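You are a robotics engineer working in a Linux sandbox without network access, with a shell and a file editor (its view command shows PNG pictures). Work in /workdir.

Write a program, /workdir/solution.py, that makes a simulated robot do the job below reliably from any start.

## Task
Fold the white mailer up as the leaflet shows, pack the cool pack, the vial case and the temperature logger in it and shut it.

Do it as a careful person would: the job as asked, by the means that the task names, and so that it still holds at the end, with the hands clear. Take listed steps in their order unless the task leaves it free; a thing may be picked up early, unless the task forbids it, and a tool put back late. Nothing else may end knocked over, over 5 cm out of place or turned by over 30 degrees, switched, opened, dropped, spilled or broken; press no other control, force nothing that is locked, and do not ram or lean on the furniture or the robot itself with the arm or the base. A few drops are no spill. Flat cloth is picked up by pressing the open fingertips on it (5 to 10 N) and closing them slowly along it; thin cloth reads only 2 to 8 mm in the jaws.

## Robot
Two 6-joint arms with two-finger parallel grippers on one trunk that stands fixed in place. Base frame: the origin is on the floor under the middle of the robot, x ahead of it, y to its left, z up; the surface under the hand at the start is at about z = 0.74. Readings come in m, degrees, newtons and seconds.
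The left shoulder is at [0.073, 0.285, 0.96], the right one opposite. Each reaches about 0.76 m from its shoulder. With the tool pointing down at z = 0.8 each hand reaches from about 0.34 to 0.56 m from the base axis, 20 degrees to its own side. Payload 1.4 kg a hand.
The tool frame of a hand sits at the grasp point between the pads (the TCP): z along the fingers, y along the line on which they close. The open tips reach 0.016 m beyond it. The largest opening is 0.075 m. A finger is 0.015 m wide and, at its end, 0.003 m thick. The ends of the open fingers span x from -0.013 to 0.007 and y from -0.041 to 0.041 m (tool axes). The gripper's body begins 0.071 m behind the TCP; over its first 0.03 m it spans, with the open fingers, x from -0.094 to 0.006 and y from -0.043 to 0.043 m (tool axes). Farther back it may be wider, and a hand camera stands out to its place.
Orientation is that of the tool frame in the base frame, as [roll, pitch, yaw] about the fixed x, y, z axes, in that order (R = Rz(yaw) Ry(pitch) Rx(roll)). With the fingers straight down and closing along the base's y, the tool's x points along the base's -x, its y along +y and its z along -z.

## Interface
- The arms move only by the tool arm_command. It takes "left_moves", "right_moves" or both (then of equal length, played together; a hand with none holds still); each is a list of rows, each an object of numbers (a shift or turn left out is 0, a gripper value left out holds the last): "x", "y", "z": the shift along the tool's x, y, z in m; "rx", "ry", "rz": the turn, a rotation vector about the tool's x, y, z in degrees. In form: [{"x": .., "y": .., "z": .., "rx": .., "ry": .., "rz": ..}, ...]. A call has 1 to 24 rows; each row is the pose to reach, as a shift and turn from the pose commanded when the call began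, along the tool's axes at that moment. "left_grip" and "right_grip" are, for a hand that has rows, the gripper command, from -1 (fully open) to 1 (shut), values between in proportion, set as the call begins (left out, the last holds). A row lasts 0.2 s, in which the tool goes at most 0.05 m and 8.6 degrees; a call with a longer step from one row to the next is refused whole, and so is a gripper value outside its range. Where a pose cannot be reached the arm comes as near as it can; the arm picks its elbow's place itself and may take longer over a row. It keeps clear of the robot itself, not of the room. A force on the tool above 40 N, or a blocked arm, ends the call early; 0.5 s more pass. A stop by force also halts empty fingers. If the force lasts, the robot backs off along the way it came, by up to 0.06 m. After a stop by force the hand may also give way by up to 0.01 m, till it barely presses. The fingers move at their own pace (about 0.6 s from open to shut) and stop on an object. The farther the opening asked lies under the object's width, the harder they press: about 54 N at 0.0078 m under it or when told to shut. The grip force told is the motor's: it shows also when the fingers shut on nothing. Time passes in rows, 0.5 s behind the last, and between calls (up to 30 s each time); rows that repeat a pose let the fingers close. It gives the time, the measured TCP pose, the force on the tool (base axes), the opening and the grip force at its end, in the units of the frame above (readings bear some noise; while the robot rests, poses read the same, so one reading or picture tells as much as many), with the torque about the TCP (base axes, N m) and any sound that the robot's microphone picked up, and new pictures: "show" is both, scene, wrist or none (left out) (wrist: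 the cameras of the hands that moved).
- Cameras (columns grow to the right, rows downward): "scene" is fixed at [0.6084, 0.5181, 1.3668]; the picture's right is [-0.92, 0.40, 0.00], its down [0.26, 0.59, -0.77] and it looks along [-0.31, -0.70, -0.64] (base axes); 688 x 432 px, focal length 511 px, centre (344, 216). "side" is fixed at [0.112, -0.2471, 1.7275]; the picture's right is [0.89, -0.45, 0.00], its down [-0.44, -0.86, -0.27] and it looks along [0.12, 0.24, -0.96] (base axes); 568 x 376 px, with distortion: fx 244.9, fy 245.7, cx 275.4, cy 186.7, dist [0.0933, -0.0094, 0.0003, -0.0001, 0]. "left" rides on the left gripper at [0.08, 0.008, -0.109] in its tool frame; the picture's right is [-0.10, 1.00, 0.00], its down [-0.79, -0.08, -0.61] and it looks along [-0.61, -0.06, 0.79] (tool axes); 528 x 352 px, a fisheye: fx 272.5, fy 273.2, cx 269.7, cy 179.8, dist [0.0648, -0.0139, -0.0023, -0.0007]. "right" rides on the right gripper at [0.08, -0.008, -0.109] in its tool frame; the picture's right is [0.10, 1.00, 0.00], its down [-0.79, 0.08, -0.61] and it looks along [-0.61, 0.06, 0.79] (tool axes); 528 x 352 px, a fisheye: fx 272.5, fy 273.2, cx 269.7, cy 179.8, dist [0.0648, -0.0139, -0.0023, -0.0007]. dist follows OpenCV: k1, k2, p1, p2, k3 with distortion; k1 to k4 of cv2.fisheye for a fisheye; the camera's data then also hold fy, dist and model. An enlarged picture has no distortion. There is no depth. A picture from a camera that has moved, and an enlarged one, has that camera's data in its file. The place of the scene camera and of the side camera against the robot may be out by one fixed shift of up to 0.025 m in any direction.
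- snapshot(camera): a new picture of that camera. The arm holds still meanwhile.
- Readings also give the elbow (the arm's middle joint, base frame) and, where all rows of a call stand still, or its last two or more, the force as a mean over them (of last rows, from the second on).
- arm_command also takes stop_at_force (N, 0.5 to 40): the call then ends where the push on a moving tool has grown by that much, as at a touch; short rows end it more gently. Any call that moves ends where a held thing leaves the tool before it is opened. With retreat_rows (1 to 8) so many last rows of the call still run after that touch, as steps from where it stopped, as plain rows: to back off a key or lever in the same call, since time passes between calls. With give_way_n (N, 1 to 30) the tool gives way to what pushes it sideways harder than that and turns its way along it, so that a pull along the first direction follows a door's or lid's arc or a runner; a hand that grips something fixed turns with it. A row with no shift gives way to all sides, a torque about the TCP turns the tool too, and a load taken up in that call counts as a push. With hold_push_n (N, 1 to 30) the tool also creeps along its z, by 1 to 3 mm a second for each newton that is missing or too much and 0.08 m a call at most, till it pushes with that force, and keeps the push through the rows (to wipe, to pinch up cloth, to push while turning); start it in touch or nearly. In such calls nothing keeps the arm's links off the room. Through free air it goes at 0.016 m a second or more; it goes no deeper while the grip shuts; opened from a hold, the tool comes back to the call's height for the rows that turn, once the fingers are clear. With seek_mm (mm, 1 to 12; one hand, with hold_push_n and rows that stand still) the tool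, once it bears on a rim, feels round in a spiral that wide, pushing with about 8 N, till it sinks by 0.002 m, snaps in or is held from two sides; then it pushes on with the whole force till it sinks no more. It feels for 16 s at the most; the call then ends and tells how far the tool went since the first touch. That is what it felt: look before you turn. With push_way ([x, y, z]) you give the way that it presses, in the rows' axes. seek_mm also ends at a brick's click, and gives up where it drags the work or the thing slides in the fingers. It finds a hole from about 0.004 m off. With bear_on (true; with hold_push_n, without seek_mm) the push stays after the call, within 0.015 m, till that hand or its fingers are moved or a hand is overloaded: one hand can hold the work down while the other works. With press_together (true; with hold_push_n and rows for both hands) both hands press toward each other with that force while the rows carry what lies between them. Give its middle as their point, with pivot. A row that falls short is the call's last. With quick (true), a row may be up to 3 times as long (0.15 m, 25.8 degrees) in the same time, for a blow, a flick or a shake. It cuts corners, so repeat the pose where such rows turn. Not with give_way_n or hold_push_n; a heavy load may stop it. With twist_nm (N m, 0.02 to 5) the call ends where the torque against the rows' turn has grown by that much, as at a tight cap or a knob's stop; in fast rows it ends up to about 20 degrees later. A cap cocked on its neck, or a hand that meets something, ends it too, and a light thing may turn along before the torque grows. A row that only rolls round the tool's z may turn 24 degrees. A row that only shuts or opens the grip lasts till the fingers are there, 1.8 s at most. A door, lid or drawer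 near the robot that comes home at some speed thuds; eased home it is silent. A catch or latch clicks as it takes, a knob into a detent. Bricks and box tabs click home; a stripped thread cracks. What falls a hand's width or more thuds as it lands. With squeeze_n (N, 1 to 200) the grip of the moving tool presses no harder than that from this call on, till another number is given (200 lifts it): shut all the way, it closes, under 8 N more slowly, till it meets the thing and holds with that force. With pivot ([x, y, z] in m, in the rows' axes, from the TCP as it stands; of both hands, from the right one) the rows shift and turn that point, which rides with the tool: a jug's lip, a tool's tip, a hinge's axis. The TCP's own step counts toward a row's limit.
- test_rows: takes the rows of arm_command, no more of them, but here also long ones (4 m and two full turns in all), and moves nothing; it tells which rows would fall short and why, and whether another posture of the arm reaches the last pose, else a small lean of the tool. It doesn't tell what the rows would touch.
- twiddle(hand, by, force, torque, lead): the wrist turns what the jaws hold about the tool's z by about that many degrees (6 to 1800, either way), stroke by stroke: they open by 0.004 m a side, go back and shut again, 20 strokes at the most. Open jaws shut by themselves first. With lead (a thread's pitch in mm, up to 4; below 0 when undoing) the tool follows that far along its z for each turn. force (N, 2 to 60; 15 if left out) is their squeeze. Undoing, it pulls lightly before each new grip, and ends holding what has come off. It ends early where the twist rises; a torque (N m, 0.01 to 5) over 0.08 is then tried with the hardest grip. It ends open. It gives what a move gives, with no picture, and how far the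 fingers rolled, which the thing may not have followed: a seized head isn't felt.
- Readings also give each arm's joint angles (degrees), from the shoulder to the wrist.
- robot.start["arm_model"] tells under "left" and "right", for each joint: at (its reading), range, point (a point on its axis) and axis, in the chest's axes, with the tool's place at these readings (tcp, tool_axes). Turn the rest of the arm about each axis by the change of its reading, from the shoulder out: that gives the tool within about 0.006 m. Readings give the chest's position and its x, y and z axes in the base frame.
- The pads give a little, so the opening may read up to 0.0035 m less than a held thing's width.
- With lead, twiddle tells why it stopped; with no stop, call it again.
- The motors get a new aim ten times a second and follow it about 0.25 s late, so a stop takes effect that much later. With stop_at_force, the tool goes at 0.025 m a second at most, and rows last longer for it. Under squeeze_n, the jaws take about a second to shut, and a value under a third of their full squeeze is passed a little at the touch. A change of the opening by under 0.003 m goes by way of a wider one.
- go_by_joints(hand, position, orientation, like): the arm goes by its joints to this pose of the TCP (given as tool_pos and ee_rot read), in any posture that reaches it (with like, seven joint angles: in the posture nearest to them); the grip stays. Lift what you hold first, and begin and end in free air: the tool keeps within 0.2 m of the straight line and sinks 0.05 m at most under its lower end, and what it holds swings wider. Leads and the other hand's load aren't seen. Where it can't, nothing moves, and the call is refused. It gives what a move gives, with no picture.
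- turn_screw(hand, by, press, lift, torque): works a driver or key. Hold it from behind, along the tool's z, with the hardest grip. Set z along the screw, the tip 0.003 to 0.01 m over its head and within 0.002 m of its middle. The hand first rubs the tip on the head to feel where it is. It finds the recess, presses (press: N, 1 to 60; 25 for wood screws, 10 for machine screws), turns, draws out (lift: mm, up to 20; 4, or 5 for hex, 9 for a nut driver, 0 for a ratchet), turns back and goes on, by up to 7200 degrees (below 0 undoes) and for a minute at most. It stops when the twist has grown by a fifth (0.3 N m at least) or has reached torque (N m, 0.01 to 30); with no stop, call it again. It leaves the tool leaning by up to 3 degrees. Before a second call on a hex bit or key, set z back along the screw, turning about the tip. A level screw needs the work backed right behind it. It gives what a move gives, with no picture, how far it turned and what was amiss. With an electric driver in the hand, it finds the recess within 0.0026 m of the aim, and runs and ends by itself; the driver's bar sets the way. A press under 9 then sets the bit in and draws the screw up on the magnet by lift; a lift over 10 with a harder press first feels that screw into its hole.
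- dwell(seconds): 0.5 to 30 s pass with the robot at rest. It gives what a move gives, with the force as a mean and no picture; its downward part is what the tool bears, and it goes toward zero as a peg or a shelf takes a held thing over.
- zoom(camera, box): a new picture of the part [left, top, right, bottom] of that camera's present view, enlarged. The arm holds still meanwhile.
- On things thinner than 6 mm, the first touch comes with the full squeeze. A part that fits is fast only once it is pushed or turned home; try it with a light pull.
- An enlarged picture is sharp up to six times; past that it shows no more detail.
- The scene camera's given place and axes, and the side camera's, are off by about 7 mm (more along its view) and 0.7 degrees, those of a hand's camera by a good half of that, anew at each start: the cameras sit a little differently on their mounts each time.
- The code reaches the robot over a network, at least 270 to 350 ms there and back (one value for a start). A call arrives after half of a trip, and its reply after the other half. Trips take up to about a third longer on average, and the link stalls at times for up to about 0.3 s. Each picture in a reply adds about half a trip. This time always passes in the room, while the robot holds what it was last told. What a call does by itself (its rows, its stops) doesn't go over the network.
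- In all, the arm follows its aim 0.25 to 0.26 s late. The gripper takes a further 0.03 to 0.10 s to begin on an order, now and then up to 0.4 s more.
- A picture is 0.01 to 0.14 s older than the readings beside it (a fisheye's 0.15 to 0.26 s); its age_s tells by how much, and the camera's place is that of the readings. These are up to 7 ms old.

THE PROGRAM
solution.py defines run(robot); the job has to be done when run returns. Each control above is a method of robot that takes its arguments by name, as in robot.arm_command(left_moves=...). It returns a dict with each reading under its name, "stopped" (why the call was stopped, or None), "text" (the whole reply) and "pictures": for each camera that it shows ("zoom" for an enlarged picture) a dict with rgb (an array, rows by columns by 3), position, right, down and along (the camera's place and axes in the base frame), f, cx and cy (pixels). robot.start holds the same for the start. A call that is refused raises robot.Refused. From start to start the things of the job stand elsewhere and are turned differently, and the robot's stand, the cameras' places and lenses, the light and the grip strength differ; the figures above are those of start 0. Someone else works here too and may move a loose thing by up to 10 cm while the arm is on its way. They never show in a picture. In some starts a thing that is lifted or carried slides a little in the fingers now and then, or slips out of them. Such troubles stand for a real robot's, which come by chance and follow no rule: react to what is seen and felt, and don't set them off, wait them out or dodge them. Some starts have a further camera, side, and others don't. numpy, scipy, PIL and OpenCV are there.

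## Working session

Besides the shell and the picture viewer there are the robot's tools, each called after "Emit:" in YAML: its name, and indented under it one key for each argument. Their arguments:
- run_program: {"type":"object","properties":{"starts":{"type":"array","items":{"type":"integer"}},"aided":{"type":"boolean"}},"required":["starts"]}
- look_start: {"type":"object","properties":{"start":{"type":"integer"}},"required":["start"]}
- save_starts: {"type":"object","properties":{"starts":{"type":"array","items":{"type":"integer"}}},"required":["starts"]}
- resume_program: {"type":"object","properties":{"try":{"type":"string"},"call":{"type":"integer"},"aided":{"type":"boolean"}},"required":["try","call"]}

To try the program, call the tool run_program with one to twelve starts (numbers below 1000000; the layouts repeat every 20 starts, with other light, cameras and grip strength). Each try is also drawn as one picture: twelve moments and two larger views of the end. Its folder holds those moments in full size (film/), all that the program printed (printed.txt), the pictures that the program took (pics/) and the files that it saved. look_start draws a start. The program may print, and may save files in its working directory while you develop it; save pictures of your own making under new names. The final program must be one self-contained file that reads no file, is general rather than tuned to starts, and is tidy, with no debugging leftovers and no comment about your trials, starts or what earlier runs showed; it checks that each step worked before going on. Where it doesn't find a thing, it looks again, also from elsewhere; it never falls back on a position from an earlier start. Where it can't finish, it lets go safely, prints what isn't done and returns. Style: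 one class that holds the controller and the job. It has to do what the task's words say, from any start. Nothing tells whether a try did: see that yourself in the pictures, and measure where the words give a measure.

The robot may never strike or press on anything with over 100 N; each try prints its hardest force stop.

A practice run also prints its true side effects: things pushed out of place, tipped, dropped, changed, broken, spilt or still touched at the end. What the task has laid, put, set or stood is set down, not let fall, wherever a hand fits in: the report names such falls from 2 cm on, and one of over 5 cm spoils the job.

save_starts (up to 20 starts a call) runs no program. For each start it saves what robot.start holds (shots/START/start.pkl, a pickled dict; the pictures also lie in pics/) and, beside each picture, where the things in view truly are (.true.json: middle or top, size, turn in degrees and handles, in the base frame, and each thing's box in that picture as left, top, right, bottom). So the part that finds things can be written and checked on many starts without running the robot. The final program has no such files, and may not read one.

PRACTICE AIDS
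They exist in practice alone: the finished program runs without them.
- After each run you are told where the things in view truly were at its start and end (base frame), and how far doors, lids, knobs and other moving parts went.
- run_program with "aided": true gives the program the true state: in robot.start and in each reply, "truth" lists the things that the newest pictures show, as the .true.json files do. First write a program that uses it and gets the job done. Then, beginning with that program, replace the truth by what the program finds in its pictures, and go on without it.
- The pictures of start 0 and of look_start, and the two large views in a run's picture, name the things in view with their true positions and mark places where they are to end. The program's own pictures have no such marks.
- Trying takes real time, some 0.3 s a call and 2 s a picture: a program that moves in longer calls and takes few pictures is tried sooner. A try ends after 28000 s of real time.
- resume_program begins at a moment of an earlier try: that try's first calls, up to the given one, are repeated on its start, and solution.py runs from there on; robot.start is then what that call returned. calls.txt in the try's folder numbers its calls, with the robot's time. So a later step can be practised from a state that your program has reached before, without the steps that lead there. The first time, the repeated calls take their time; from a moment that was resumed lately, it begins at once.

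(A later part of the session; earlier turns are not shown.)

Emit:
run_program:
  starts: [1000,1003,1005,1007,1013,1014,1015,1016,1019,1018,1010,1001]
  aided: false

```text
start 1000: the program ran to its end; ended at 1357 s after 546 calls; force stops 1, the hardest at 40 N; side effects: none; picture: runs/070_start1000/film.png
truly, at the start (base frame, m): white mailer middle [0.287, -0.175, 0.741], turned -57.0 degrees; cool pack middle [0.294, 0.214, 0.748], turned -73.0 degrees; white mailer inside top [0.29, -0.173, 0.743], turned -57.0 degrees; vial case middle [0.481, -0.347, 0.749], turned -109.0 degrees; temperature logger middle [0.321, -0.45, 0.748], turned -161.0 degrees; white mailer left back ear middle [0.291, -0.037, 0.741], turned to 0.0 degrees (shut 90.0, open 0.0); white mailer left outer wall middle [0.219, -0.072, 0.741], turned to -0.0 degrees (shut 90.0, open 0.0); white mailer left wall top middle [0.201, -0.044, 0.741], turned to -0.0 degrees (shut 90.0, open 0.0); white mailer left lid wing middle [0.364, 0.0, 0.741], turned to 0.0 degrees (shut 90.0, open 0.0); white mailer left inner wall middle [0.184, -0.018, 0.741], turned to -0.0 degrees (shut 90.0, open 0.0); white mailer right front ear middle [0.282, -0.313, 0.741], turned to -0.0 degrees (shut 90.0, open 0.0); white mailer right inner wall middle [0.39, -0.332, 0.741], turned to -0.0 degrees (shut 90.0, open 0.0); white mailer right wall top middle [0.372, -0.305, 0.741], turned to -0.0 degrees (shut 90.0, open 0.0); white mailer right outer wall middle [0.354, -0.278, 0.741], turned to -0.0 degrees (shut 90.0, open 0.0); white mailer back wall middle [0.354, -0.13, 0.741], turned to -0.0 degrees (shut 90.0, open 0.0); white mailer left front ear middle [0.158, -0.124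, 0.741], turned to -0.0 degrees (shut 90.0, open 0.0)
truly, at the end (base frame, m): white mailer middle [0.406, -0.048, 0.741], turned -91.0 degrees; cool pack middle [0.408, 0.0, 0.751], turned -95.0 degrees; white mailer inside top [0.41, -0.048, 0.743], turned -91.0 degrees; vial case middle [0.406, -0.051, 0.752], turned -92.0 degrees; temperature logger middle [0.4, -0.099, 0.751], turned -91.0 degrees; white mailer right wall top middle [0.404, -0.138, 0.801], turned to 82.3 degrees (shut 90.0, open 0.0); white mailer left wall top middle [0.408, 0.042, 0.8], turned to 94.9 degrees (shut 90.0, open 0.0); white mailer right front ear middle [0.373, -0.138, 0.771], turned to 89.4 degrees (shut 90.0, open 0.0); white mailer right outer wall middle [0.404, -0.142, 0.771], turned to 89.6 degrees (shut 90.0, open 0.0); white mailer left outer wall middle [0.408, 0.045, 0.771], turned to 89.5 degrees (shut 90.0, open 0.0); white mailer right inner wall middle [0.404, -0.135, 0.773], turned to 96.9 degrees (shut 90.0, open 0.0); white mailer left lid wing middle [0.409, 0.034, 0.777], turned to 88.9 degrees (shut 90.0, open 0.0); white mailer left inner wall middle [0.408, 0.038, 0.771], turned to 84.3 degrees (shut 90.0, open 0.0); white mailer right lid wing middle [0.405, -0.129, 0.777], turned to 92.8 degrees (shut 90.0, open 0.0); white mailer right back ear middle [0.432, -0.139, 0.769], turned to 89.5 degrees (shut 90.0, open 0.0); white mailer left back ear middle [0.436, 0.041, 0.769], turned to 89.5 degrees (shut 90.0, open 0.0)
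truly, parts that move: white mailer left back ear turns from 90 (shut) to 0 (open) degrees: 0 at the start, -65 to 153.7 on the way, 89.5 at the end; white mailer left outer wall turns from 90 (shut) to 0 (open) degrees: -0 at the start, -0.2 to 90.4 on the way, 89.5 at the end; white mailer left wall top turns from 90 (shut) to 0 (open) degrees: -0 at the start, -0.5 to 98.2 on the way, 94.9 at the end; white mailer left lid wing turns from 90 (shut) to 0 (open) degrees: 0 at the start, 0 to 163.6 on the way, 88.9 at the end; white mailer left inner wall turns from 90 (shut) to 0 (open) degrees: -0 at the start, -0.1 to 109.4 on the way, 84.3 at the end; white mailer right front ear turns from 90 (shut) to 0 (open) degrees: -0 at the start, -63.1 to 170.2 on the way, 89.4 at the end; white mailer right inner wall turns from 90 (shut) to 0 (open) degrees: -0 at the start, -0 to 109.1 on the way, 96.9 at the end; white mailer right wall top turns from 90 (shut) to 0 (open) degrees: -0 at the start, -0 to 98.1 on the way, 82.3 at the end
Trying again for a lifted lid: stopped in row 1 (right hand): the force on the tool passed its limit at 40 N (the readings are from after the stop); the commanded pose is now the measured one
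The mailer is folded, packed and shut.

start 1003: the program ran to its end; ended at 1240 s after 500 calls; force stops 0; side effects: none; picture: runs/070_start1003/film.png
truly, at the start (base frame, m): white mailer middle [0.283, -0.104, 0.741], turned -81.0 degrees; cool pack middle [0.506, 0.187, 0.748], turned 175.0 degrees; white mailer inside top [0.287, -0.103, 0.743], turned -81.0 degrees; vial case middle [0.519, -0.249, 0.749], turned 106.0 degrees; temperature logger middle [0.483, -0.339, 0.748], turned 134.0 degrees; white mailer left outer wall middle [0.264, 0.018, 0.741], turned to -0.0 degrees (shut 90.0, open 0.0); white mailer right outer wall middle [0.302, -0.225, 0.741], turned to -0.0 degrees (shut 90.0, open 0.0); white mailer left wall top middle [0.259, 0.05, 0.741], turned to -0.0 degrees (shut 90.0, open 0.0); white mailer right wall top middle [0.308, -0.258, 0.741], turned to -0.0 degrees (shut 90.0, open 0.0); white mailer right inner wall middle [0.313, -0.289, 0.741], turned to -0.0 degrees (shut 90.0, open 0.0); white mailer left inner wall middle [0.254, 0.082, 0.741], turned to -0.0 degrees (shut 90.0, open 0.0); white mailer left back ear middle [0.344, 0.02, 0.741], turned to 0.0 degrees (shut 90.0, open 0.0); white mailer right back ear middle [0.379, -0.203, 0.741], turned to 0.0 degrees (shut 90.0, open 0.0); white mailer left front ear middle [0.187, -0.005, 0.741], turned to -0.0 degrees (shut 90.0, open 0.0); white mailer right front ear middle [0.222, -0.227, 0.741], turned to -0.0 degrees (shut 90.0, open 0.0); white mailer back wall middle [0.363, -0.091, 0.741], turned to -0.0 degrees (shut 90.0, open 0.0)
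truly, at the end (base frame, m): white mailer middle [0.41, -0.039, 0.741], turned -90.0 degrees; cool pack middle [0.408, 0.009, 0.751], turned 87.0 degrees; white mailer inside top [0.414, -0.039, 0.743], turned -90.0 degrees; temperature logger middle [0.406, -0.09, 0.751], turned 91.0 degrees; white mailer right wall top middle [0.41, -0.13, 0.801], turned to 81.1 degrees (shut 90.0, open 0.0); white mailer left wall top middle [0.41, 0.051, 0.8], turned to 95.0 degrees (shut 90.0, open 0.0); white mailer left front ear middle [0.38, 0.051, 0.771], turned to 89.4 degrees (shut 90.0, open 0.0); white mailer right front ear middle [0.38, -0.13, 0.771], turned to 89.4 degrees (shut 90.0, open 0.0); white mailer left outer wall middle [0.41, 0.054, 0.771], turned to 89.5 degrees (shut 90.0, open 0.0); white mailer right outer wall middle [0.41, -0.133, 0.771], turned to 89.6 degrees (shut 90.0, open 0.0); white mailer right inner wall middle [0.41, -0.126, 0.773], turned to 98.2 degrees (shut 90.0, open 0.0); white mailer left inner wall middle [0.41, 0.047, 0.771], turned to 84.3 degrees (shut 90.0, open 0.0); white mailer left lid wing middle [0.411, 0.043, 0.777], turned to 89.8 degrees (shut 90.0, open 0.0); white mailer right back ear middle [0.438, -0.129, 0.769], turned to 89.5 degrees (shut 90.0, open 0.0); white mailer left back ear middle [0.438, 0.051, 0.769], turned to 89.5 degrees (shut 90.0, open 0.0); white mailer lid middle [0.41, -0.039, 0.798], turned to 91.3 degrees (shut 90.0, open 0.0)
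truly, parts that move: white mailer left outer wall turns from 90 (shut) to 0 (open) degrees: -0 at the start, -0.2 to 90.4 on the way, 89.5 at the end; white mailer right outer wall turns from 90 (shut) to 0 (open) degrees: -0 at the start, -0.9 to 90.5 on the way, 89.6 at the end; white mailer left wall top turns from 90 (shut) to 0 (open) degrees: -0 at the start, -0 to 98.4 on the way, 95 at the end; white mailer right wall top turns from 90 (shut) to 0 (open) degrees: -0 at the start, -0 to 98.3 on the way, 81.1 at the end; white mailer right inner wall turns from 90 (shut) to 0 (open) degrees: -0 at the start, -0.1 to 109.4 on the way, 98.2 at the end; white mailer left inner wall turns from 90 (shut) to 0 (open) degrees: -0 at the start, -0 to 108.5 on the way, 84.3 at the end; white mailer left back ear turns from 90 (shut) to 0 (open) degrees: 0 at the start, -70.4 to 160 on the way, 89.5 at the end; white mailer right back ear turns from 90 (shut) to 0 (open) degrees: 0 at the start, -70.4 to 160.5 on the way, 89.5 at the end
Trying again for a packed cool pack: stopped in row 9 (left hand): the held thing left the tool; the commanded pose is now the measured one
The mailer is folded, packed and shut.

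start 1005: the program ran to its end; ended at 1156 s after 453 calls; force stops 0; side effects: none; picture: runs/070_start1005/film.png
truly, at the start (base frame, m): white mailer middle [0.264, 0.006, 0.741], turned -86.0 degrees; cool pack middle [0.531, 0.292, 0.748], turned -148.0 degrees; white mailer inside top [0.268, 0.006, 0.743], turned -86.0 degrees; vial case middle [0.401, -0.163, 0.749], turned 44.0 degrees; temperature logger middle [0.294, -0.334, 0.748], turned -3.0 degrees; white mailer right wall top middle [0.275, -0.15, 0.741], turned to -0.0 degrees (shut 90.0, open 0.0); white mailer right outer wall middle [0.273, -0.117, 0.741], turned to -0.0 degrees (shut 90.0, open 0.0); white mailer right back ear middle [0.352, -0.101, 0.741], turned to 0.0 degrees (shut 90.0, open 0.0); white mailer right inner wall middle [0.278, -0.182, 0.741], turned to -0.0 degrees (shut 90.0, open 0.0); white mailer left back ear middle [0.335, 0.124, 0.741], turned to 0.0 degrees (shut 90.0, open 0.0); white mailer left outer wall middle [0.255, 0.128, 0.741], turned to -0.0 degrees (shut 90.0, open 0.0); white mailer right front ear middle [0.193, -0.112, 0.741], turned to -0.0 degrees (shut 90.0, open 0.0); white mailer left wall top middle [0.253, 0.161, 0.741], turned to -0.0 degrees (shut 90.0, open 0.0); white mailer right lid wing middle [0.432, -0.086, 0.741], turned to 0.0 degrees (shut 90.0, open 0.0); white mailer left lid wing middle [0.417, 0.121, 0.741], turned to 0.0 degrees (shut 90.0, open 0.0); white mailer back wall middle [0.345, 0.012, 0.741], turned to -0.0 degrees (shut 90.0, open 0.0)
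truly, at the end (base frame, m): white mailer middle [0.408, -0.001, 0.741], turned -90.0 degrees; cool pack middle [0.408, 0.044, 0.751], turned 88.0 degrees; white mailer inside top [0.412, -0.001, 0.743], turned -90.0 degrees; vial case middle [0.406, -0.006, 0.752], turned -90.0 degrees; temperature logger middle [0.404, -0.052, 0.751], turned 90.0 degrees; white mailer right wall top middle [0.407, -0.091, 0.801], turned to 82.7 degrees (shut 90.0, open 0.0); white mailer left wall top middle [0.408, 0.09, 0.8], turned to 94.8 degrees (shut 90.0, open 0.0); white mailer right front ear middle [0.377, -0.091, 0.771], turned to 89.4 degrees (shut 90.0, open 0.0); white mailer left front ear middle [0.377, 0.09, 0.771], turned to 89.4 degrees (shut 90.0, open 0.0); white mailer right outer wall middle [0.407, -0.094, 0.771], turned to 89.6 degrees (shut 90.0, open 0.0); white mailer left outer wall middle [0.408, 0.093, 0.771], turned to 89.6 degrees (shut 90.0, open 0.0); white mailer right inner wall middle [0.407, -0.087, 0.773], turned to 96.5 degrees (shut 90.0, open 0.0); white mailer left lid wing middle [0.409, 0.082, 0.777], turned to 89.0 degrees (shut 90.0, open 0.0); white mailer left inner wall middle [0.408, 0.086, 0.771], turned to 84.5 degrees (shut 90.0, open 0.0); white mailer right lid wing middle [0.409, -0.082, 0.777], turned to 91.7 degrees (shut 90.0, open 0.0); white mailer left back ear middle [0.436, 0.089, 0.769], turned to 89.5 degrees (shut 90.0, open 0.0)
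truly, parts that move: white mailer right wall top turns from 90 (shut) to 0 (open) degrees: -0 at the start, -0.5 to 98 on the way, 82.7 at the end; white mailer right outer wall turns from 90 (shut) to 0 (open) degrees: -0 at the start, -0.7 to 90.5 on the way, 89.6 at the end; white mailer right back ear turns from 90 (shut) to 0 (open) degrees: 0 at the start, -55.1 to 158.4 on the way, 89.5 at the end; white mailer right inner wall turns from 90 (shut) to 0 (open) degrees: -0 at the start, -0.1 to 109.7 on the way, 96.5 at the end; white mailer left back ear turns from 90 (shut) to 0 (open) degrees: 0 at the start, -55.1 to 154.8 on the way, 89.5 at the end; white mailer left outer wall turns from 90 (shut) to 0 (open) degrees: -0 at the start, -0.2 to 90.4 on the way, 89.6 at the end; white mailer right front ear turns from 90 (shut) to 0 (open) degrees: -0 at the start, -72.5 to 165.9 on the way, 89.4 at the end; white mailer left wall top turns from 90 (shut) to 0 (open) degrees: -0 at the start, -0 to 98.3 on the way, 94.8 at the end
The mailer is folded, packed and shut.

start 1007: the program ran to its end; ended at 1188 s after 477 calls; force stops 0; side effects: none; picture: runs/070_start1007/film.png
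truly, at the start (base frame, m): white mailer middle [0.306, -0.063, 0.741], turned -103.0 degrees; cool pack middle [0.474, 0.174, 0.748], turned 70.0 degrees; white mailer inside top [0.309, -0.064, 0.743], turned -103.0 degrees; vial case middle [0.292, -0.341, 0.749], turned 153.0 degrees; temperature logger middle [0.458, -0.302, 0.748], turned 48.0 degrees; white mailer left front ear middle [0.253, 0.064, 0.741], turned to -0.0 degrees (shut 90.0, open 0.0); white mailer left outer wall middle [0.332, 0.057, 0.741], turned to -0.0 degrees (shut 90.0, open 0.0); white mailer left wall top middle [0.34, 0.089, 0.741], turned to -0.0 degrees (shut 90.0, open 0.0); white mailer left inner wall middle [0.347, 0.12, 0.741], turned to -0.0 degrees (shut 90.0, open 0.0); white mailer right inner wall middle [0.264, -0.247, 0.741], turned to -0.0 degrees (shut 90.0, open 0.0); white mailer front wall middle [0.227, -0.046, 0.741], turned to 0.0 degrees (shut 90.0, open 0.0); white mailer right wall top middle [0.271, -0.215, 0.741], turned to -0.0 degrees (shut 90.0, open 0.0); white mailer left back ear middle [0.408, 0.029, 0.741], turned to 0.0 degrees (shut 90.0, open 0.0); white mailer right back ear middle [0.358, -0.19, 0.741], turned to 0.0 degrees (shut 90.0, open 0.0); white mailer right outer wall middle [0.279, -0.183, 0.741], turned to -0.0 degrees (shut 90.0, open 0.0); white mailer right lid wing middle [0.44, -0.199, 0.741], turned to 0.0 degrees (shut 90.0, open 0.0)
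truly, at the end (base frame, m): white mailer middle [0.407, -0.042, 0.741], turned -90.0 degrees; cool pack middle [0.403, 0.005, 0.751], turned 89.0 degrees; white mailer inside top [0.411, -0.042, 0.743], turned -90.0 degrees; vial case middle [0.405, -0.046, 0.752], turned 90.0 degrees; temperature logger middle [0.405, -0.091, 0.751], turned -89.0 degrees; white mailer left wall top middle [0.407, 0.048, 0.801], turned to 90.3 degrees (shut 90.0, open 0.0); white mailer right wall top middle [0.408, -0.132, 0.801], turned to 82.3 degrees (shut 90.0, open 0.0); white mailer left front ear middle [0.376, 0.048, 0.771], turned to 89.4 degrees (shut 90.0, open 0.0); white mailer right front ear middle [0.377, -0.132, 0.771], turned to 89.4 degrees (shut 90.0, open 0.0); white mailer left outer wall middle [0.407, 0.052, 0.771], turned to 89.5 degrees (shut 90.0, open 0.0); white mailer right outer wall middle [0.408, -0.135, 0.771], turned to 89.6 degrees (shut 90.0, open 0.0); white mailer left inner wall middle [0.407, 0.045, 0.772], turned to 89.0 degrees (shut 90.0, open 0.0); white mailer left lid wing middle [0.408, 0.04, 0.777], turned to 89.0 degrees (shut 90.0, open 0.0); white mailer right inner wall middle [0.408, -0.128, 0.773], turned to 96.9 degrees (shut 90.0, open 0.0); white mailer right lid wing middle [0.409, -0.124, 0.777], turned to 89.0 degrees (shut 90.0, open 0.0); white mailer left back ear middle [0.435, 0.048, 0.769], turned to 89.4 degrees (shut 90.0, open 0.0)
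truly, parts that move: white mailer left front ear turns from 90 (shut) to 0 (open) degrees: -0 at the start, -75.5 to 160.1 on the way, 89.4 at the end; white mailer left outer wall turns from 90 (shut) to 0 (open) degrees: -0 at the start, -0.2 to 90.5 on the way, 89.5 at the end; white mailer left wall top turns from 90 (shut) to 0 (open) degrees: -0 at the start, -0.1 to 98.3 on the way, 90.3 at the end; white mailer left inner wall turns from 90 (shut) to 0 (open) degrees: -0 at the start, -0 to 111.5 on the way, 89 at the end; white mailer right inner wall turns from 90 (shut) to 0 (open) degrees: -0 at the start, -0 to 109.1 on the way, 96.9 at the end; white mailer front wall turns from 90 (shut) to 0 (open) degrees: 0 at the start, 0 to 160.5 on the way, 86.8 at the end; white mailer right wall top turns from 90 (shut) to 0 (open) degrees: -0 at the start, -0 to 98.4 on the way, 82.3 at the end; white mailer left back ear turns from 90 (shut) to 0 (open) degrees: 0 at the start, -72.9 to 159.7 on the way, 89.4 at the end
The mailer is folded, packed and shut.

start 1013: the program ran to its end; ended at 1203 s after 485 calls; force stops 0; side effects: none; picture: runs/070_start1013/film.png
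truly, at the start (base frame, m): white mailer middle [0.328, 0.032, 0.741], turned -80.0 degrees; cool pack middle [0.462, 0.309, 0.748], turned -161.0 degrees; white mailer inside top [0.332, 0.033, 0.743], turned -80.0 degrees; vial case middle [0.34, -0.275, 0.749], turned -103.0 degrees; temperature logger middle [0.513, -0.237, 0.748], turned 60.0 degrees; white mailer left outer wall middle [0.307, 0.154, 0.741], turned to -0.0 degrees (shut 90.0, open 0.0); white mailer left wall top middle [0.302, 0.186, 0.741], turned to -0.0 degrees (shut 90.0, open 0.0); white mailer left back ear middle [0.387, 0.157, 0.741], turned to 0.0 degrees (shut 90.0, open 0.0); white mailer left inner wall middle [0.296, 0.217, 0.741], turned to -0.0 degrees (shut 90.0, open 0.0); white mailer left front ear middle [0.231, 0.13, 0.741], turned to -0.0 degrees (shut 90.0, open 0.0); white mailer back wall middle [0.408, 0.046, 0.741], turned to -0.0 degrees (shut 90.0, open 0.0); white mailer front wall middle [0.249, 0.019, 0.741], turned to 0.0 degrees (shut 90.0, open 0.0); white mailer right wall top middle [0.355, -0.121, 0.741], turned to -0.0 degrees (shut 90.0, open 0.0); white mailer right outer wall middle [0.349, -0.089, 0.741], turned to -0.0 degrees (shut 90.0, open 0.0); white mailer right front ear middle [0.269, -0.092, 0.741], turned to -0.0 degrees (shut 90.0, open 0.0); white mailer right inner wall middle [0.36, -0.153, 0.741], turned to -0.0 degrees (shut 90.0, open 0.0)
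truly, at the end (base frame, m): white mailer middle [0.413, -0.006, 0.741], turned -90.0 degrees; vial case middle [0.416, -0.011, 0.752], turned -92.0 degrees; temperature logger middle [0.412, -0.055, 0.751], turned 91.0 degrees; white mailer left wall top middle [0.413, 0.084, 0.8], turned to 94.9 degrees (shut 90.0, open 0.0); white mailer right wall top middle [0.413, -0.096, 0.801], turned to 80.5 degrees (shut 90.0, open 0.0); white mailer left front ear middle [0.384, 0.084, 0.77], turned to 89.4 degrees (shut 90.0, open 0.0); white mailer right front ear middle [0.384, -0.096, 0.77], turned to 89.4 degrees (shut 90.0, open 0.0); white mailer left outer wall middle [0.413, 0.087, 0.771], turned to 89.6 degrees (shut 90.0, open 0.0); white mailer right outer wall middle [0.413, -0.1, 0.771], turned to 89.6 degrees (shut 90.0, open 0.0); white mailer right inner wall middle [0.413, -0.092, 0.773], turned to 98.7 degrees (shut 90.0, open 0.0); white mailer left lid wing middle [0.414, 0.076, 0.777], turned to 89.0 degrees (shut 90.0, open 0.0); white mailer left inner wall middle [0.413, 0.08, 0.771], turned to 84.4 degrees (shut 90.0, open 0.0); white mailer left back ear middle [0.442, 0.084, 0.769], turned to 89.5 degrees (shut 90.0, open 0.0); white mailer lid middle [0.414, -0.006, 0.798], turned to 91.3 degrees (shut 90.0, open 0.0); white mailer front wall middle [0.361, -0.006, 0.771], turned to 89.1 degrees (shut 90.0, open 0.0); white mailer tuck flap middle [0.364, -0.006, 0.77], turned to 88.2 degrees (shut 90.0, open 0.0)
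truly, parts that move: white mailer left outer wall turns from 90 (shut) to 0 (open) degrees: -0 at the start, -0.2 to 90.5 on the way, 89.6 at the end; white mailer left wall top turns from 90 (shut) to 0 (open) degrees: -0 at the start, -0.3 to 98 on the way, 94.9 at the end; white mailer left back ear turns from 90 (shut) to 0 (open) degrees: 0 at the start, -52.9 to 157.4 on the way, 89.5 at the end; white mailer left inner wall turns from 90 (shut) to 0 (open) degrees: -0 at the start, -0 to 109.8 on the way, 84.4 at the end; white mailer left front ear turns from 90 (shut) to 0 (open) degrees: -0 at the start, -72.7 to 166.5 on the way, 89.4 at the end; white mailer back wall turns from 90 (shut) to 0 (open) degrees: -0 at the start, -0.1 to 155.6 on the way, 91.3 at the end; white mailer front wall turns from 90 (shut) to 0 (open) degrees: 0 at the start, 0 to 159.6 on the way, 89.1 at the end; white mailer right wall top turns from 90 (shut) to 0 (open) degrees: -0 at the start, -0 to 98.1 on the way, 80.5 at the end
The mailer is folded, packed and shut.

start 1014: the program ran to its end; ended at 1240 s after 482 calls; force stops 0; side effects: none; picture: runs/070_start1014/film.png
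truly, at the start (base frame, m): white mailer middle [0.247, -0.056, 0.741], turned -89.0 degrees; cool pack middle [0.204, 0.368, 0.748], turned 169.0 degrees; white mailer inside top [0.251, -0.056, 0.743], turned -89.0 degrees; vial case middle [0.354, -0.277, 0.749], turned 117.0 degrees; temperature logger middle [0.349, -0.394, 0.748], turned 57.0 degrees; white mailer left outer wall middle [0.244, 0.067, 0.741], turned to -0.0 degrees (shut 90.0, open 0.0); white mailer left back ear middle [0.324, 0.058, 0.741], turned to 0.0 degrees (shut 90.0, open 0.0); white mailer left wall top middle [0.243, 0.1, 0.741], turned to -0.0 degrees (shut 90.0, open 0.0); white mailer left inner wall middle [0.243, 0.132, 0.741], turned to -0.0 degrees (shut 90.0, open 0.0); white mailer back wall middle [0.328, -0.054, 0.741], turned to -0.0 degrees (shut 90.0, open 0.0); white mailer left front ear middle [0.165, 0.055, 0.741], turned to -0.0 degrees (shut 90.0, open 0.0); white mailer right inner wall middle [0.25, -0.244, 0.741], turned to -0.0 degrees (shut 90.0, open 0.0); white mailer left lid wing middle [0.405, 0.051, 0.741], turned to 0.0 degrees (shut 90.0, open 0.0); white mailer front wall middle [0.166, -0.058, 0.741], turned to 0.0 degrees (shut 90.0, open 0.0); white mailer right wall top middle [0.25, -0.212, 0.741], turned to -0.0 degrees (shut 90.0, open 0.0); white mailer right back ear middle [0.328, -0.167, 0.741], turned to 0.0 degrees (shut 90.0, open 0.0)
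truly, at the end (base frame, m): white mailer middle [0.422, 0.003, 0.741], turned -91.0 degrees; cool pack middle [0.42, 0.046, 0.751], turned 85.0 degrees; white mailer inside top [0.426, 0.003, 0.743], turned -91.0 degrees; vial case middle [0.423, -0.005, 0.752], turned 88.0 degrees; temperature logger middle [0.416, -0.05, 0.751], turned 89.0 degrees; white mailer right wall top middle [0.42, -0.087, 0.801], turned to 82.4 degrees (shut 90.0, open 0.0); white mailer left wall top middle [0.424, 0.093, 0.8], turned to 95.0 degrees (shut 90.0, open 0.0); white mailer left front ear middle [0.392, 0.094, 0.771], turned to 89.4 degrees (shut 90.0, open 0.0); white mailer right front ear middle [0.388, -0.087, 0.771], turned to 89.4 degrees (shut 90.0, open 0.0); white mailer right outer wall middle [0.42, -0.091, 0.771], turned to 89.6 degrees (shut 90.0, open 0.0); white mailer left outer wall middle [0.424, 0.096, 0.771], turned to 89.6 degrees (shut 90.0, open 0.0); white mailer right inner wall middle [0.42, -0.083, 0.773], turned to 96.8 degrees (shut 90.0, open 0.0); white mailer left lid wing middle [0.424, 0.086, 0.777], turned to 88.3 degrees (shut 90.0, open 0.0); white mailer left inner wall middle [0.423, 0.09, 0.771], turned to 84.9 degrees (shut 90.0, open 0.0); white mailer right lid wing middle [0.421, -0.078, 0.777], turned to 92.1 degrees (shut 90.0, open 0.0); white mailer right back ear middle [0.448, -0.088, 0.769], turned to 89.5 degrees (shut 90.0, open 0.0)
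truly, parts that move: white mailer left outer wall turns from 90 (shut) to 0 (open) degrees: -0 at the start, -0.2 to 90.5 on the way, 89.6 at the end; white mailer left back ear turns from 90 (shut) to 0 (open) degrees: 0 at the start, -51.7 to 156.9 on the way, 89.5 at the end; white mailer left wall top turns from 90 (shut) to 0 (open) degrees: -0 at the start, -0 to 98.1 on the way, 95 at the end; white mailer left inner wall turns from 90 (shut) to 0 (open) degrees: -0 at the start, -0.2 to 110 on the way, 84.9 at the end; white mailer back wall turns from 90 (shut) to 0 (open) degrees: -0 at the start, -0.1 to 155.4 on the way, 91.3 at the end; white mailer left front ear turns from 90 (shut) to 0 (open) degrees: -0 at the start, -71.2 to 165.3 on the way, 89.4 at the end; white mailer right inner wall turns from 90 (shut) to 0 (open) degrees: -0 at the start, -0.2 to 109.2 on the way, 96.8 at the end; white mailer left lid wing turns from 90 (shut) to 0 (open) degrees: 0 at the start, 0 to 172 on the way, 88.3 at the end
The mailer is folded, packed and shut.

start 1015: the program ran to its end; ended at 1238 s after 495 calls; force stops 0; side effects: none; picture: runs/070_start1015/film.png
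truly, at the start (base frame, m): white mailer middle [0.471, 0.053, 0.741], turned -63.0 degrees; cool pack middle [0.456, 0.352, 0.748], turned 37.0 degrees; white mailer inside top [0.474, 0.055, 0.743], turned -63.0 degrees; vial case middle [0.47, -0.372, 0.749], turned -80.0 degrees; temperature logger middle [0.498, -0.268, 0.748], turned 9.0 degrees; white mailer left front ear middle [0.349, 0.118, 0.741], turned to -0.0 degrees (shut 90.0, open 0.0); white mailer front wall middle [0.399, 0.017, 0.741], turned to 0.0 degrees (shut 90.0, open 0.0); white mailer left outer wall middle [0.415, 0.163, 0.741], turned to -0.0 degrees (shut 90.0, open 0.0); white mailer left wall top middle [0.4, 0.192, 0.741], turned to -0.0 degrees (shut 90.0, open 0.0); white mailer left inner wall middle [0.386, 0.221, 0.741], turned to -0.0 degrees (shut 90.0, open 0.0); white mailer right front ear middle [0.45, -0.083, 0.741], turned to -0.0 degrees (shut 90.0, open 0.0); white mailer left back ear middle [0.491, 0.19, 0.741], turned to 0.0 degrees (shut 90.0, open 0.0); white mailer right outer wall middle [0.526, -0.056, 0.741], turned to -0.0 degrees (shut 90.0, open 0.0); white mailer right wall top middle [0.541, -0.086, 0.741], turned to -0.0 degrees (shut 90.0, open 0.0); white mailer back wall middle [0.543, 0.09, 0.741], turned to -0.0 degrees (shut 90.0, open 0.0); white mailer right inner wall middle [0.555, -0.114, 0.741], turned to -0.0 degrees (shut 90.0, open 0.0)
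truly, at the end (base frame, m): white mailer middle [0.428, 0.007, 0.741], turned -91.0 degrees; cool pack middle [0.427, 0.051, 0.751], turned -92.0 degrees; white mailer inside top [0.432, 0.007, 0.743], turned -91.0 degrees; vial case middle [0.427, 0.001, 0.752], turned -90.0 degrees; temperature logger middle [0.425, -0.044, 0.751], turned -90.0 degrees; white mailer left wall top middle [0.429, 0.098, 0.801], turned to 84.3 degrees (shut 90.0, open 0.0); white mailer right wall top middle [0.427, -0.083, 0.801], turned to 81.8 degrees (shut 90.0, open 0.0); white mailer left front ear middle [0.399, 0.098, 0.771], turned to 89.4 degrees (shut 90.0, open 0.0); white mailer right front ear middle [0.397, -0.082, 0.771], turned to 89.4 degrees (shut 90.0, open 0.0); white mailer left outer wall middle [0.429, 0.101, 0.771], turned to 89.6 degrees (shut 90.0, open 0.0); white mailer right outer wall middle [0.427, -0.086, 0.771], turned to 89.6 degrees (shut 90.0, open 0.0); white mailer left inner wall middle [0.429, 0.094, 0.773], turned to 94.9 degrees (shut 90.0, open 0.0); white mailer left lid wing middle [0.43, 0.09, 0.777], turned to 89.0 degrees (shut 90.0, open 0.0); white mailer right inner wall middle [0.427, -0.079, 0.773], turned to 97.4 degrees (shut 90.0, open 0.0); white mailer right lid wing middle [0.429, -0.072, 0.777], turned to 96.4 degrees (shut 90.0, open 0.0); white mailer left back ear middle [0.457, 0.097, 0.769], turned to 89.5 degrees (shut 90.0, open 0.0)
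truly, parts that move: white mailer left front ear turns from 90 (shut) to 0 (open) degrees: -0 at the start, -72.2 to 164.8 on the way, 89.4 at the end; white mailer front wall turns from 90 (shut) to 0 (open) degrees: 0 at the start, 0 to 159.6 on the way, 87.2 at the end; white mailer left outer wall turns from 90 (shut) to 0 (open) degrees: -0 at the start, -0.2 to 90.5 on the way, 89.6 at the end; white mailer left wall top turns from 90 (shut) to 0 (open) degrees: -0 at the start, -0 to 98.5 on the way, 84.3 at the end; white mailer left inner wall turns from 90 (shut) to 0 (open) degrees: -0 at the start, -0 to 110.1 on the way, 94.9 at the end; white mailer right front ear turns from 90 (shut) to 0 (open) degrees: -0 at the start, -72.2 to 166.6 on the way, 89.4 at the end; white mailer left back ear turns from 90 (shut) to 0 (open) degrees: 0 at the start, -68.6 to 156.2 on the way, 89.5 at the end; white mailer right outer wall turns from 90 (shut) to 0 (open) degrees: -0 at the start, -0.7 to 90.5 on the way, 89.6 at the end
The mailer is folded, packed and shut.

start 1016: the program ran to its end; ended at 1198 s after 481 calls; force stops 0; side effects: none; picture: runs/070_start1016/film.png
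truly, at the start (base frame, m): white mailer middle [0.269, 0.066, 0.741], turned -87.0 degrees; cool pack middle [0.326, 0.403, 0.748], turned 85.0 degrees; white mailer inside top [0.273, 0.066, 0.743], turned -87.0 degrees; vial case middle [0.41, -0.199, 0.749], turned -79.0 degrees; temperature logger middle [0.279, -0.329, 0.748], turned 82.0 degrees; white mailer right inner wall middle [0.277, -0.122, 0.741], turned to -0.0 degrees (shut 90.0, open 0.0); white mailer right wall top middle [0.275, -0.09, 0.741], turned to -0.0 degrees (shut 90.0, open 0.0); white mailer right outer wall middle [0.274, -0.057, 0.741], turned to -0.0 degrees (shut 90.0, open 0.0); white mailer right back ear middle [0.353, -0.043, 0.741], turned to 0.0 degrees (shut 90.0, open 0.0); white mailer left back ear middle [0.343, 0.181, 0.741], turned to 0.0 degrees (shut 90.0, open 0.0); white mailer back wall middle [0.35, 0.069, 0.741], turned to -0.0 degrees (shut 90.0, open 0.0); white mailer left outer wall middle [0.263, 0.188, 0.741], turned to -0.0 degrees (shut 90.0, open 0.0); white mailer right front ear middle [0.194, -0.05, 0.741], turned to -0.0 degrees (shut 90.0, open 0.0); white mailer left wall top middle [0.262, 0.221, 0.741], turned to -0.0 degrees (shut 90.0, open 0.0); white mailer right lid wing middle [0.434, -0.031, 0.741], turned to 0.0 degrees (shut 90.0, open 0.0); white mailer left lid wing middle [0.424, 0.176, 0.741], turned to 0.0 degrees (shut 90.0, open 0.0)
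truly, at the end (base frame, m): white mailer middle [0.41, 0.003, 0.741], turned -89.0 degrees; cool pack middle [0.409, 0.048, 0.751], turned 87.0 degrees; white mailer inside top [0.414, 0.003, 0.743], turned -89.0 degrees; vial case middle [0.411, -0.002, 0.752], turned -89.0 degrees; temperature logger middle [0.407, -0.045, 0.751], turned 93.0 degrees; white mailer left wall top middle [0.409, 0.093, 0.801], turned to 82.0 degrees (shut 90.0, open 0.0); white mailer right wall top middle [0.411, -0.087, 0.801], turned to 81.8 degrees (shut 90.0, open 0.0); white mailer left front ear middle [0.379, 0.093, 0.771], turned to 89.4 degrees (shut 90.0, open 0.0); white mailer right front ear middle [0.381, -0.087, 0.771], turned to 89.4 degrees (shut 90.0, open 0.0); white mailer left outer wall middle [0.409, 0.097, 0.771], turned to 89.6 degrees (shut 90.0, open 0.0); white mailer right outer wall middle [0.411, -0.09, 0.771], turned to 89.6 degrees (shut 90.0, open 0.0); white mailer left inner wall middle [0.409, 0.089, 0.773], turned to 97.2 degrees (shut 90.0, open 0.0); white mailer right inner wall middle [0.411, -0.083, 0.773], turned to 97.5 degrees (shut 90.0, open 0.0); white mailer right lid wing middle [0.412, -0.076, 0.777], turned to 96.5 degrees (shut 90.0, open 0.0); white mailer right back ear middle [0.44, -0.087, 0.769], turned to 89.5 degrees (shut 90.0, open 0.0); white mailer lid middle [0.41, 0.003, 0.798], turned to 91.2 degrees (shut 90.0, open 0.0)
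truly, parts that move: white mailer right inner wall turns from 90 (shut) to 0 (open) degrees: -0 at the start, -0 to 109.1 on the way, 97.5 at the end; white mailer right wall top turns from 90 (shut) to 0 (open) degrees: -0 at the start, -0.3 to 98.3 on the way, 81.8 at the end; white mailer right outer wall turns from 90 (shut) to 0 (open) degrees: -0 at the start, -1 to 90.5 on the way, 89.6 at the end; white mailer right back ear turns from 90 (shut) to 0 (open) degrees: 0 at the start, -72 to 158.7 on the way, 89.5 at the end; white mailer left back ear turns from 90 (shut) to 0 (open) degrees: 0 at the start, -72 to 160.6 on the way, 89.5 at the end; white mailer back wall turns from 90 (shut) to 0 (open) degrees: -0 at the start, -0.1 to 161.1 on the way, 91.3 at the end; white mailer left outer wall turns from 90 (shut) to 0 (open) degrees: -0 at the start, -0.2 to 90.5 on the way, 89.6 at the end; white mailer right front ear turns from 90 (shut) to 0 (open) degrees: -0 at the start, -71.3 to 166.4 on the way, 89.4 at the end
The mailer is folded, packed and shut.

start 1019: the program ran to its end; ended at 1109 s after 445 calls; force stops 0; side effects: none; picture: runs/070_start1019/film.png
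truly, at the start (base frame, m): white mailer middle [0.434, -0.129, 0.741], turned -77.0 degrees; cool pack middle [0.604, 0.207, 0.748], turned 71.0 degrees; white mailer inside top [0.438, -0.128, 0.743], turned -77.0 degrees; vial case middle [0.501, -0.429, 0.749], turned 50.0 degrees; temperature logger middle [0.668, -0.306, 0.748], turned 111.0 degrees; white mailer right front ear middle [0.381, -0.256, 0.741], turned to -0.0 degrees (shut 90.0, open 0.0); white mailer left front ear middle [0.332, -0.037, 0.741], turned to -0.0 degrees (shut 90.0, open 0.0); white mailer front wall middle [0.355, -0.147, 0.741], turned to 0.0 degrees (shut 90.0, open 0.0); white mailer left inner wall middle [0.393, 0.054, 0.741], turned to -0.0 degrees (shut 90.0, open 0.0); white mailer left wall top middle [0.4, 0.023, 0.741], turned to -0.0 degrees (shut 90.0, open 0.0); white mailer left outer wall middle [0.407, -0.009, 0.741], turned to -0.0 degrees (shut 90.0, open 0.0); white mailer right outer wall middle [0.461, -0.249, 0.741], turned to -0.0 degrees (shut 90.0, open 0.0); white mailer right wall top middle [0.468, -0.282, 0.741], turned to -0.0 degrees (shut 90.0, open 0.0); white mailer right inner wall middle [0.475, -0.313, 0.741], turned to -0.0 degrees (shut 90.0, open 0.0); white mailer left back ear middle [0.487, -0.002, 0.741], turned to 0.0 degrees (shut 90.0, open 0.0); white mailer right back ear middle [0.536, -0.222, 0.741], turned to 0.0 degrees (shut 90.0, open 0.0)
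truly, at the end (base frame, m): white mailer middle [0.419, -0.003, 0.741], turned -91.0 degrees; cool pack middle [0.417, 0.043, 0.751], turned 88.0 degrees; white mailer inside top [0.423, -0.003, 0.743], turned -91.0 degrees; vial case middle [0.419, -0.009, 0.752], turned 89.0 degrees; temperature logger middle [0.415, -0.054, 0.751], turned 90.0 degrees; white mailer right wall top middle [0.418, -0.093, 0.801], turned to 81.8 degrees (shut 90.0, open 0.0); white mailer left wall top middle [0.42, 0.087, 0.801], turned to 89.9 degrees (shut 90.0, open 0.0); white mailer left front ear middle [0.39, 0.087, 0.771], turned to 89.4 degrees (shut 90.0, open 0.0); white mailer right outer wall middle [0.417, -0.097, 0.771], turned to 89.6 degrees (shut 90.0, open 0.0); white mailer left outer wall middle [0.42, 0.09, 0.771], turned to 89.5 degrees (shut 90.0, open 0.0); white mailer right inner wall middle [0.418, -0.09, 0.773], turned to 97.5 degrees (shut 90.0, open 0.0); white mailer left inner wall middle [0.42, 0.083, 0.772], turned to 89.4 degrees (shut 90.0, open 0.0); white mailer right lid wing middle [0.419, -0.084, 0.777], turned to 94.2 degrees (shut 90.0, open 0.0); white mailer left lid wing middle [0.421, 0.079, 0.777], turned to 89.0 degrees (shut 90.0, open 0.0); white mailer right back ear middle [0.446, -0.094, 0.769], turned to 89.5 degrees (shut 90.0, open 0.0); white mailer left back ear middle [0.449, 0.086, 0.769], turned to 89.4 degrees (shut 90.0, open 0.0)
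truly, parts that move: white mailer right front ear turns from 90 (shut) to 0 (open) degrees: -0 at the start, -72 to 164.1 on the way, 89.4 at the end; white mailer left front ear turns from 90 (shut) to 0 (open) degrees: -0 at the start, -72 to 165.6 on the way, 89.4 at the end; white mailer front wall turns from 90 (shut) to 0 (open) degrees: 0 at the start, 0 to 159.4 on the way, 87.2 at the end; white mailer left inner wall turns from 90 (shut) to 0 (open) degrees: -0 at the start, -0.3 to 111.1 on the way, 89.4 at the end; white mailer left wall top turns from 90 (shut) to 0 (open) degrees: -0 at the start, -0 to 98.1 on the way, 89.9 at the end; white mailer left outer wall turns from 90 (shut) to 0 (open) degrees: -0 at the start, -0.2 to 90.5 on the way, 89.5 at the end; white mailer right outer wall turns from 90 (shut) to 0 (open) degrees: -0 at the start, -1 to 90.5 on the way, 89.6 at the end; white mailer right wall top turns from 90 (shut) to 0 (open) degrees: -0 at the start, -0 to 98.1 on the way, 81.8 at the end
The mailer is folded, packed and shut.

start 1018: the program ran to its end; ended at 1246 s after 482 calls; force stops 0; side effects: none; picture: runs/070_start1018/film.png
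truly, at the start (base frame, m): white mailer middle [0.432, -0.085, 0.741], turned -67.0 degrees; cool pack middle [0.625, 0.25, 0.748], turned -14.0 degrees; white mailer inside top [0.436, -0.083, 0.743], turned -67.0 degrees; vial case middle [0.618, -0.338, 0.749], turned -64.0 degrees; temperature logger middle [0.452, -0.386, 0.748], turned 26.0 degrees; white mailer left front ear middle [0.315, -0.013, 0.741], turned to -0.0 degrees (shut 90.0, open 0.0); white mailer left inner wall middle [0.358, 0.088, 0.741], turned to -0.0 degrees (shut 90.0, open 0.0); white mailer left wall top middle [0.37, 0.058, 0.741], turned to -0.0 degrees (shut 90.0, open 0.0); white mailer left outer wall middle [0.383, 0.028, 0.741], turned to -0.0 degrees (shut 90.0, open 0.0); white mailer front wall middle [0.358, -0.117, 0.741], turned to 0.0 degrees (shut 90.0, open 0.0); white mailer left back ear middle [0.461, 0.05, 0.741], turned to 0.0 degrees (shut 90.0, open 0.0); white mailer back wall middle [0.507, -0.053, 0.741], turned to -0.0 degrees (shut 90.0, open 0.0); white mailer left lid wing middle [0.539, 0.074, 0.741], turned to 0.0 degrees (shut 90.0, open 0.0); white mailer right front ear middle [0.404, -0.22, 0.741], turned to -0.0 degrees (shut 90.0, open 0.0); white mailer lid middle [0.58, -0.021, 0.741], turned to -0.0 degrees (shut 90.0, open 0.0); white mailer right outer wall middle [0.481, -0.198, 0.741], turned to -0.0 degrees (shut 90.0, open 0.0)
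truly, at the end (base frame, m): white mailer middle [0.425, -0.044, 0.741], turned -90.0 degrees; cool pack middle [0.427, 0.002, 0.751], turned -94.0 degrees; white mailer inside top [0.429, -0.044, 0.743], turned -90.0 degrees; vial case middle [0.43, -0.049, 0.752], turned -90.0 degrees; temperature logger middle [0.423, -0.094, 0.751], turned -90.0 degrees; white mailer left wall top middle [0.426, 0.046, 0.8], turned to 94.9 degrees (shut 90.0, open 0.0); white mailer right wall top middle [0.425, -0.134, 0.801], turned to 82.7 degrees (shut 90.0, open 0.0); white mailer left front ear middle [0.395, 0.046, 0.771], turned to 89.4 degrees (shut 90.0, open 0.0); white mailer right front ear middle [0.394, -0.134, 0.771], turned to 89.4 degrees (shut 90.0, open 0.0); white mailer left outer wall middle [0.426, 0.05, 0.771], turned to 89.5 degrees (shut 90.0, open 0.0); white mailer right outer wall middle [0.425, -0.138, 0.771], turned to 89.6 degrees (shut 90.0, open 0.0); white mailer left inner wall middle [0.426, 0.042, 0.771], turned to 84.3 degrees (shut 90.0, open 0.0); white mailer right inner wall middle [0.425, -0.13, 0.773], turned to 96.5 degrees (shut 90.0, open 0.0); white mailer left lid wing middle [0.427, 0.038, 0.777], turned to 91.1 degrees (shut 90.0, open 0.0); white mailer right lid wing middle [0.426, -0.125, 0.777], turned to 93.4 degrees (shut 90.0, open 0.0); white mailer left back ear middle [0.454, 0.046, 0.769], turned to 89.5 degrees (shut 90.0, open 0.0)
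truly, parts that move: white mailer left front ear turns from 90 (shut) to 0 (open) degrees: -0 at the start, -71.9 to 162.5 on the way, 89.4 at the end; white mailer left inner wall turns from 90 (shut) to 0 (open) degrees: -0 at the start, -0.1 to 109.1 on the way, 84.3 at the end; white mailer left wall top turns from 90 (shut) to 0 (open) degrees: -0 at the start, -0 to 98 on the way, 94.9 at the end; white mailer left outer wall turns from 90 (shut) to 0 (open) degrees: -0 at the start, -0.2 to 90.4 on the way, 89.5 at the end; white mailer front wall turns from 90 (shut) to 0 (open) degrees: 0 at the start, 0 to 159.4 on the way, 86.9 at the end; white mailer left back ear turns from 90 (shut) to 0 (open) degrees: 0 at the start, -50.9 to 155.6 on the way, 89.5 at the end; white mailer back wall turns from 90 (shut) to 0 (open) degrees: -0 at the start, -0.1 to 155 on the way, 91.3 at the end; white mailer left lid wing turns from 90 (shut) to 0 (open) degrees: 0 at the start, 0 to 172 on the way, 91.1 at the end
The mailer is folded, packed and shut.

start 1010: the program ran to its end; ended at 1253 s after 494 calls; force stops 0; side effects: none; picture: runs/070_start1010/film.png
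truly, at the start (base frame, m): white mailer middle [0.374, -0.055, 0.741], turned -82.0 degrees; cool pack middle [0.53, 0.356, 0.748], turned 88.0 degrees; white mailer inside top [0.378, -0.055, 0.743], turned -82.0 degrees; vial case middle [0.598, -0.363, 0.749], turned 16.0 degrees; temperature logger middle [0.552, -0.227, 0.748], turned -59.0 degrees; white mailer left inner wall middle [0.347, 0.131, 0.741], turned to -0.0 degrees (shut 90.0, open 0.0); white mailer left wall top middle [0.352, 0.099, 0.741], turned to -0.0 degrees (shut 90.0, open 0.0); white mailer left outer wall middle [0.357, 0.067, 0.741], turned to -0.0 degrees (shut 90.0, open 0.0); white mailer left front ear middle [0.279, 0.045, 0.741], turned to -0.0 degrees (shut 90.0, open 0.0); white mailer left back ear middle [0.437, 0.068, 0.741], turned to 0.0 degrees (shut 90.0, open 0.0); white mailer right front ear middle [0.312, -0.178, 0.741], turned to -0.0 degrees (shut 90.0, open 0.0); white mailer front wall middle [0.294, -0.067, 0.741], turned to 0.0 degrees (shut 90.0, open 0.0); white mailer right outer wall middle [0.392, -0.177, 0.741], turned to -0.0 degrees (shut 90.0, open 0.0); white mailer right wall top middle [0.397, -0.209, 0.741], turned to -0.0 degrees (shut 90.0, open 0.0); white mailer right inner wall middle [0.401, -0.241, 0.741], turned to -0.0 degrees (shut 90.0, open 0.0); white mailer left lid wing middle [0.518, 0.07, 0.741], turned to 0.0 degrees (shut 90.0, open 0.0)
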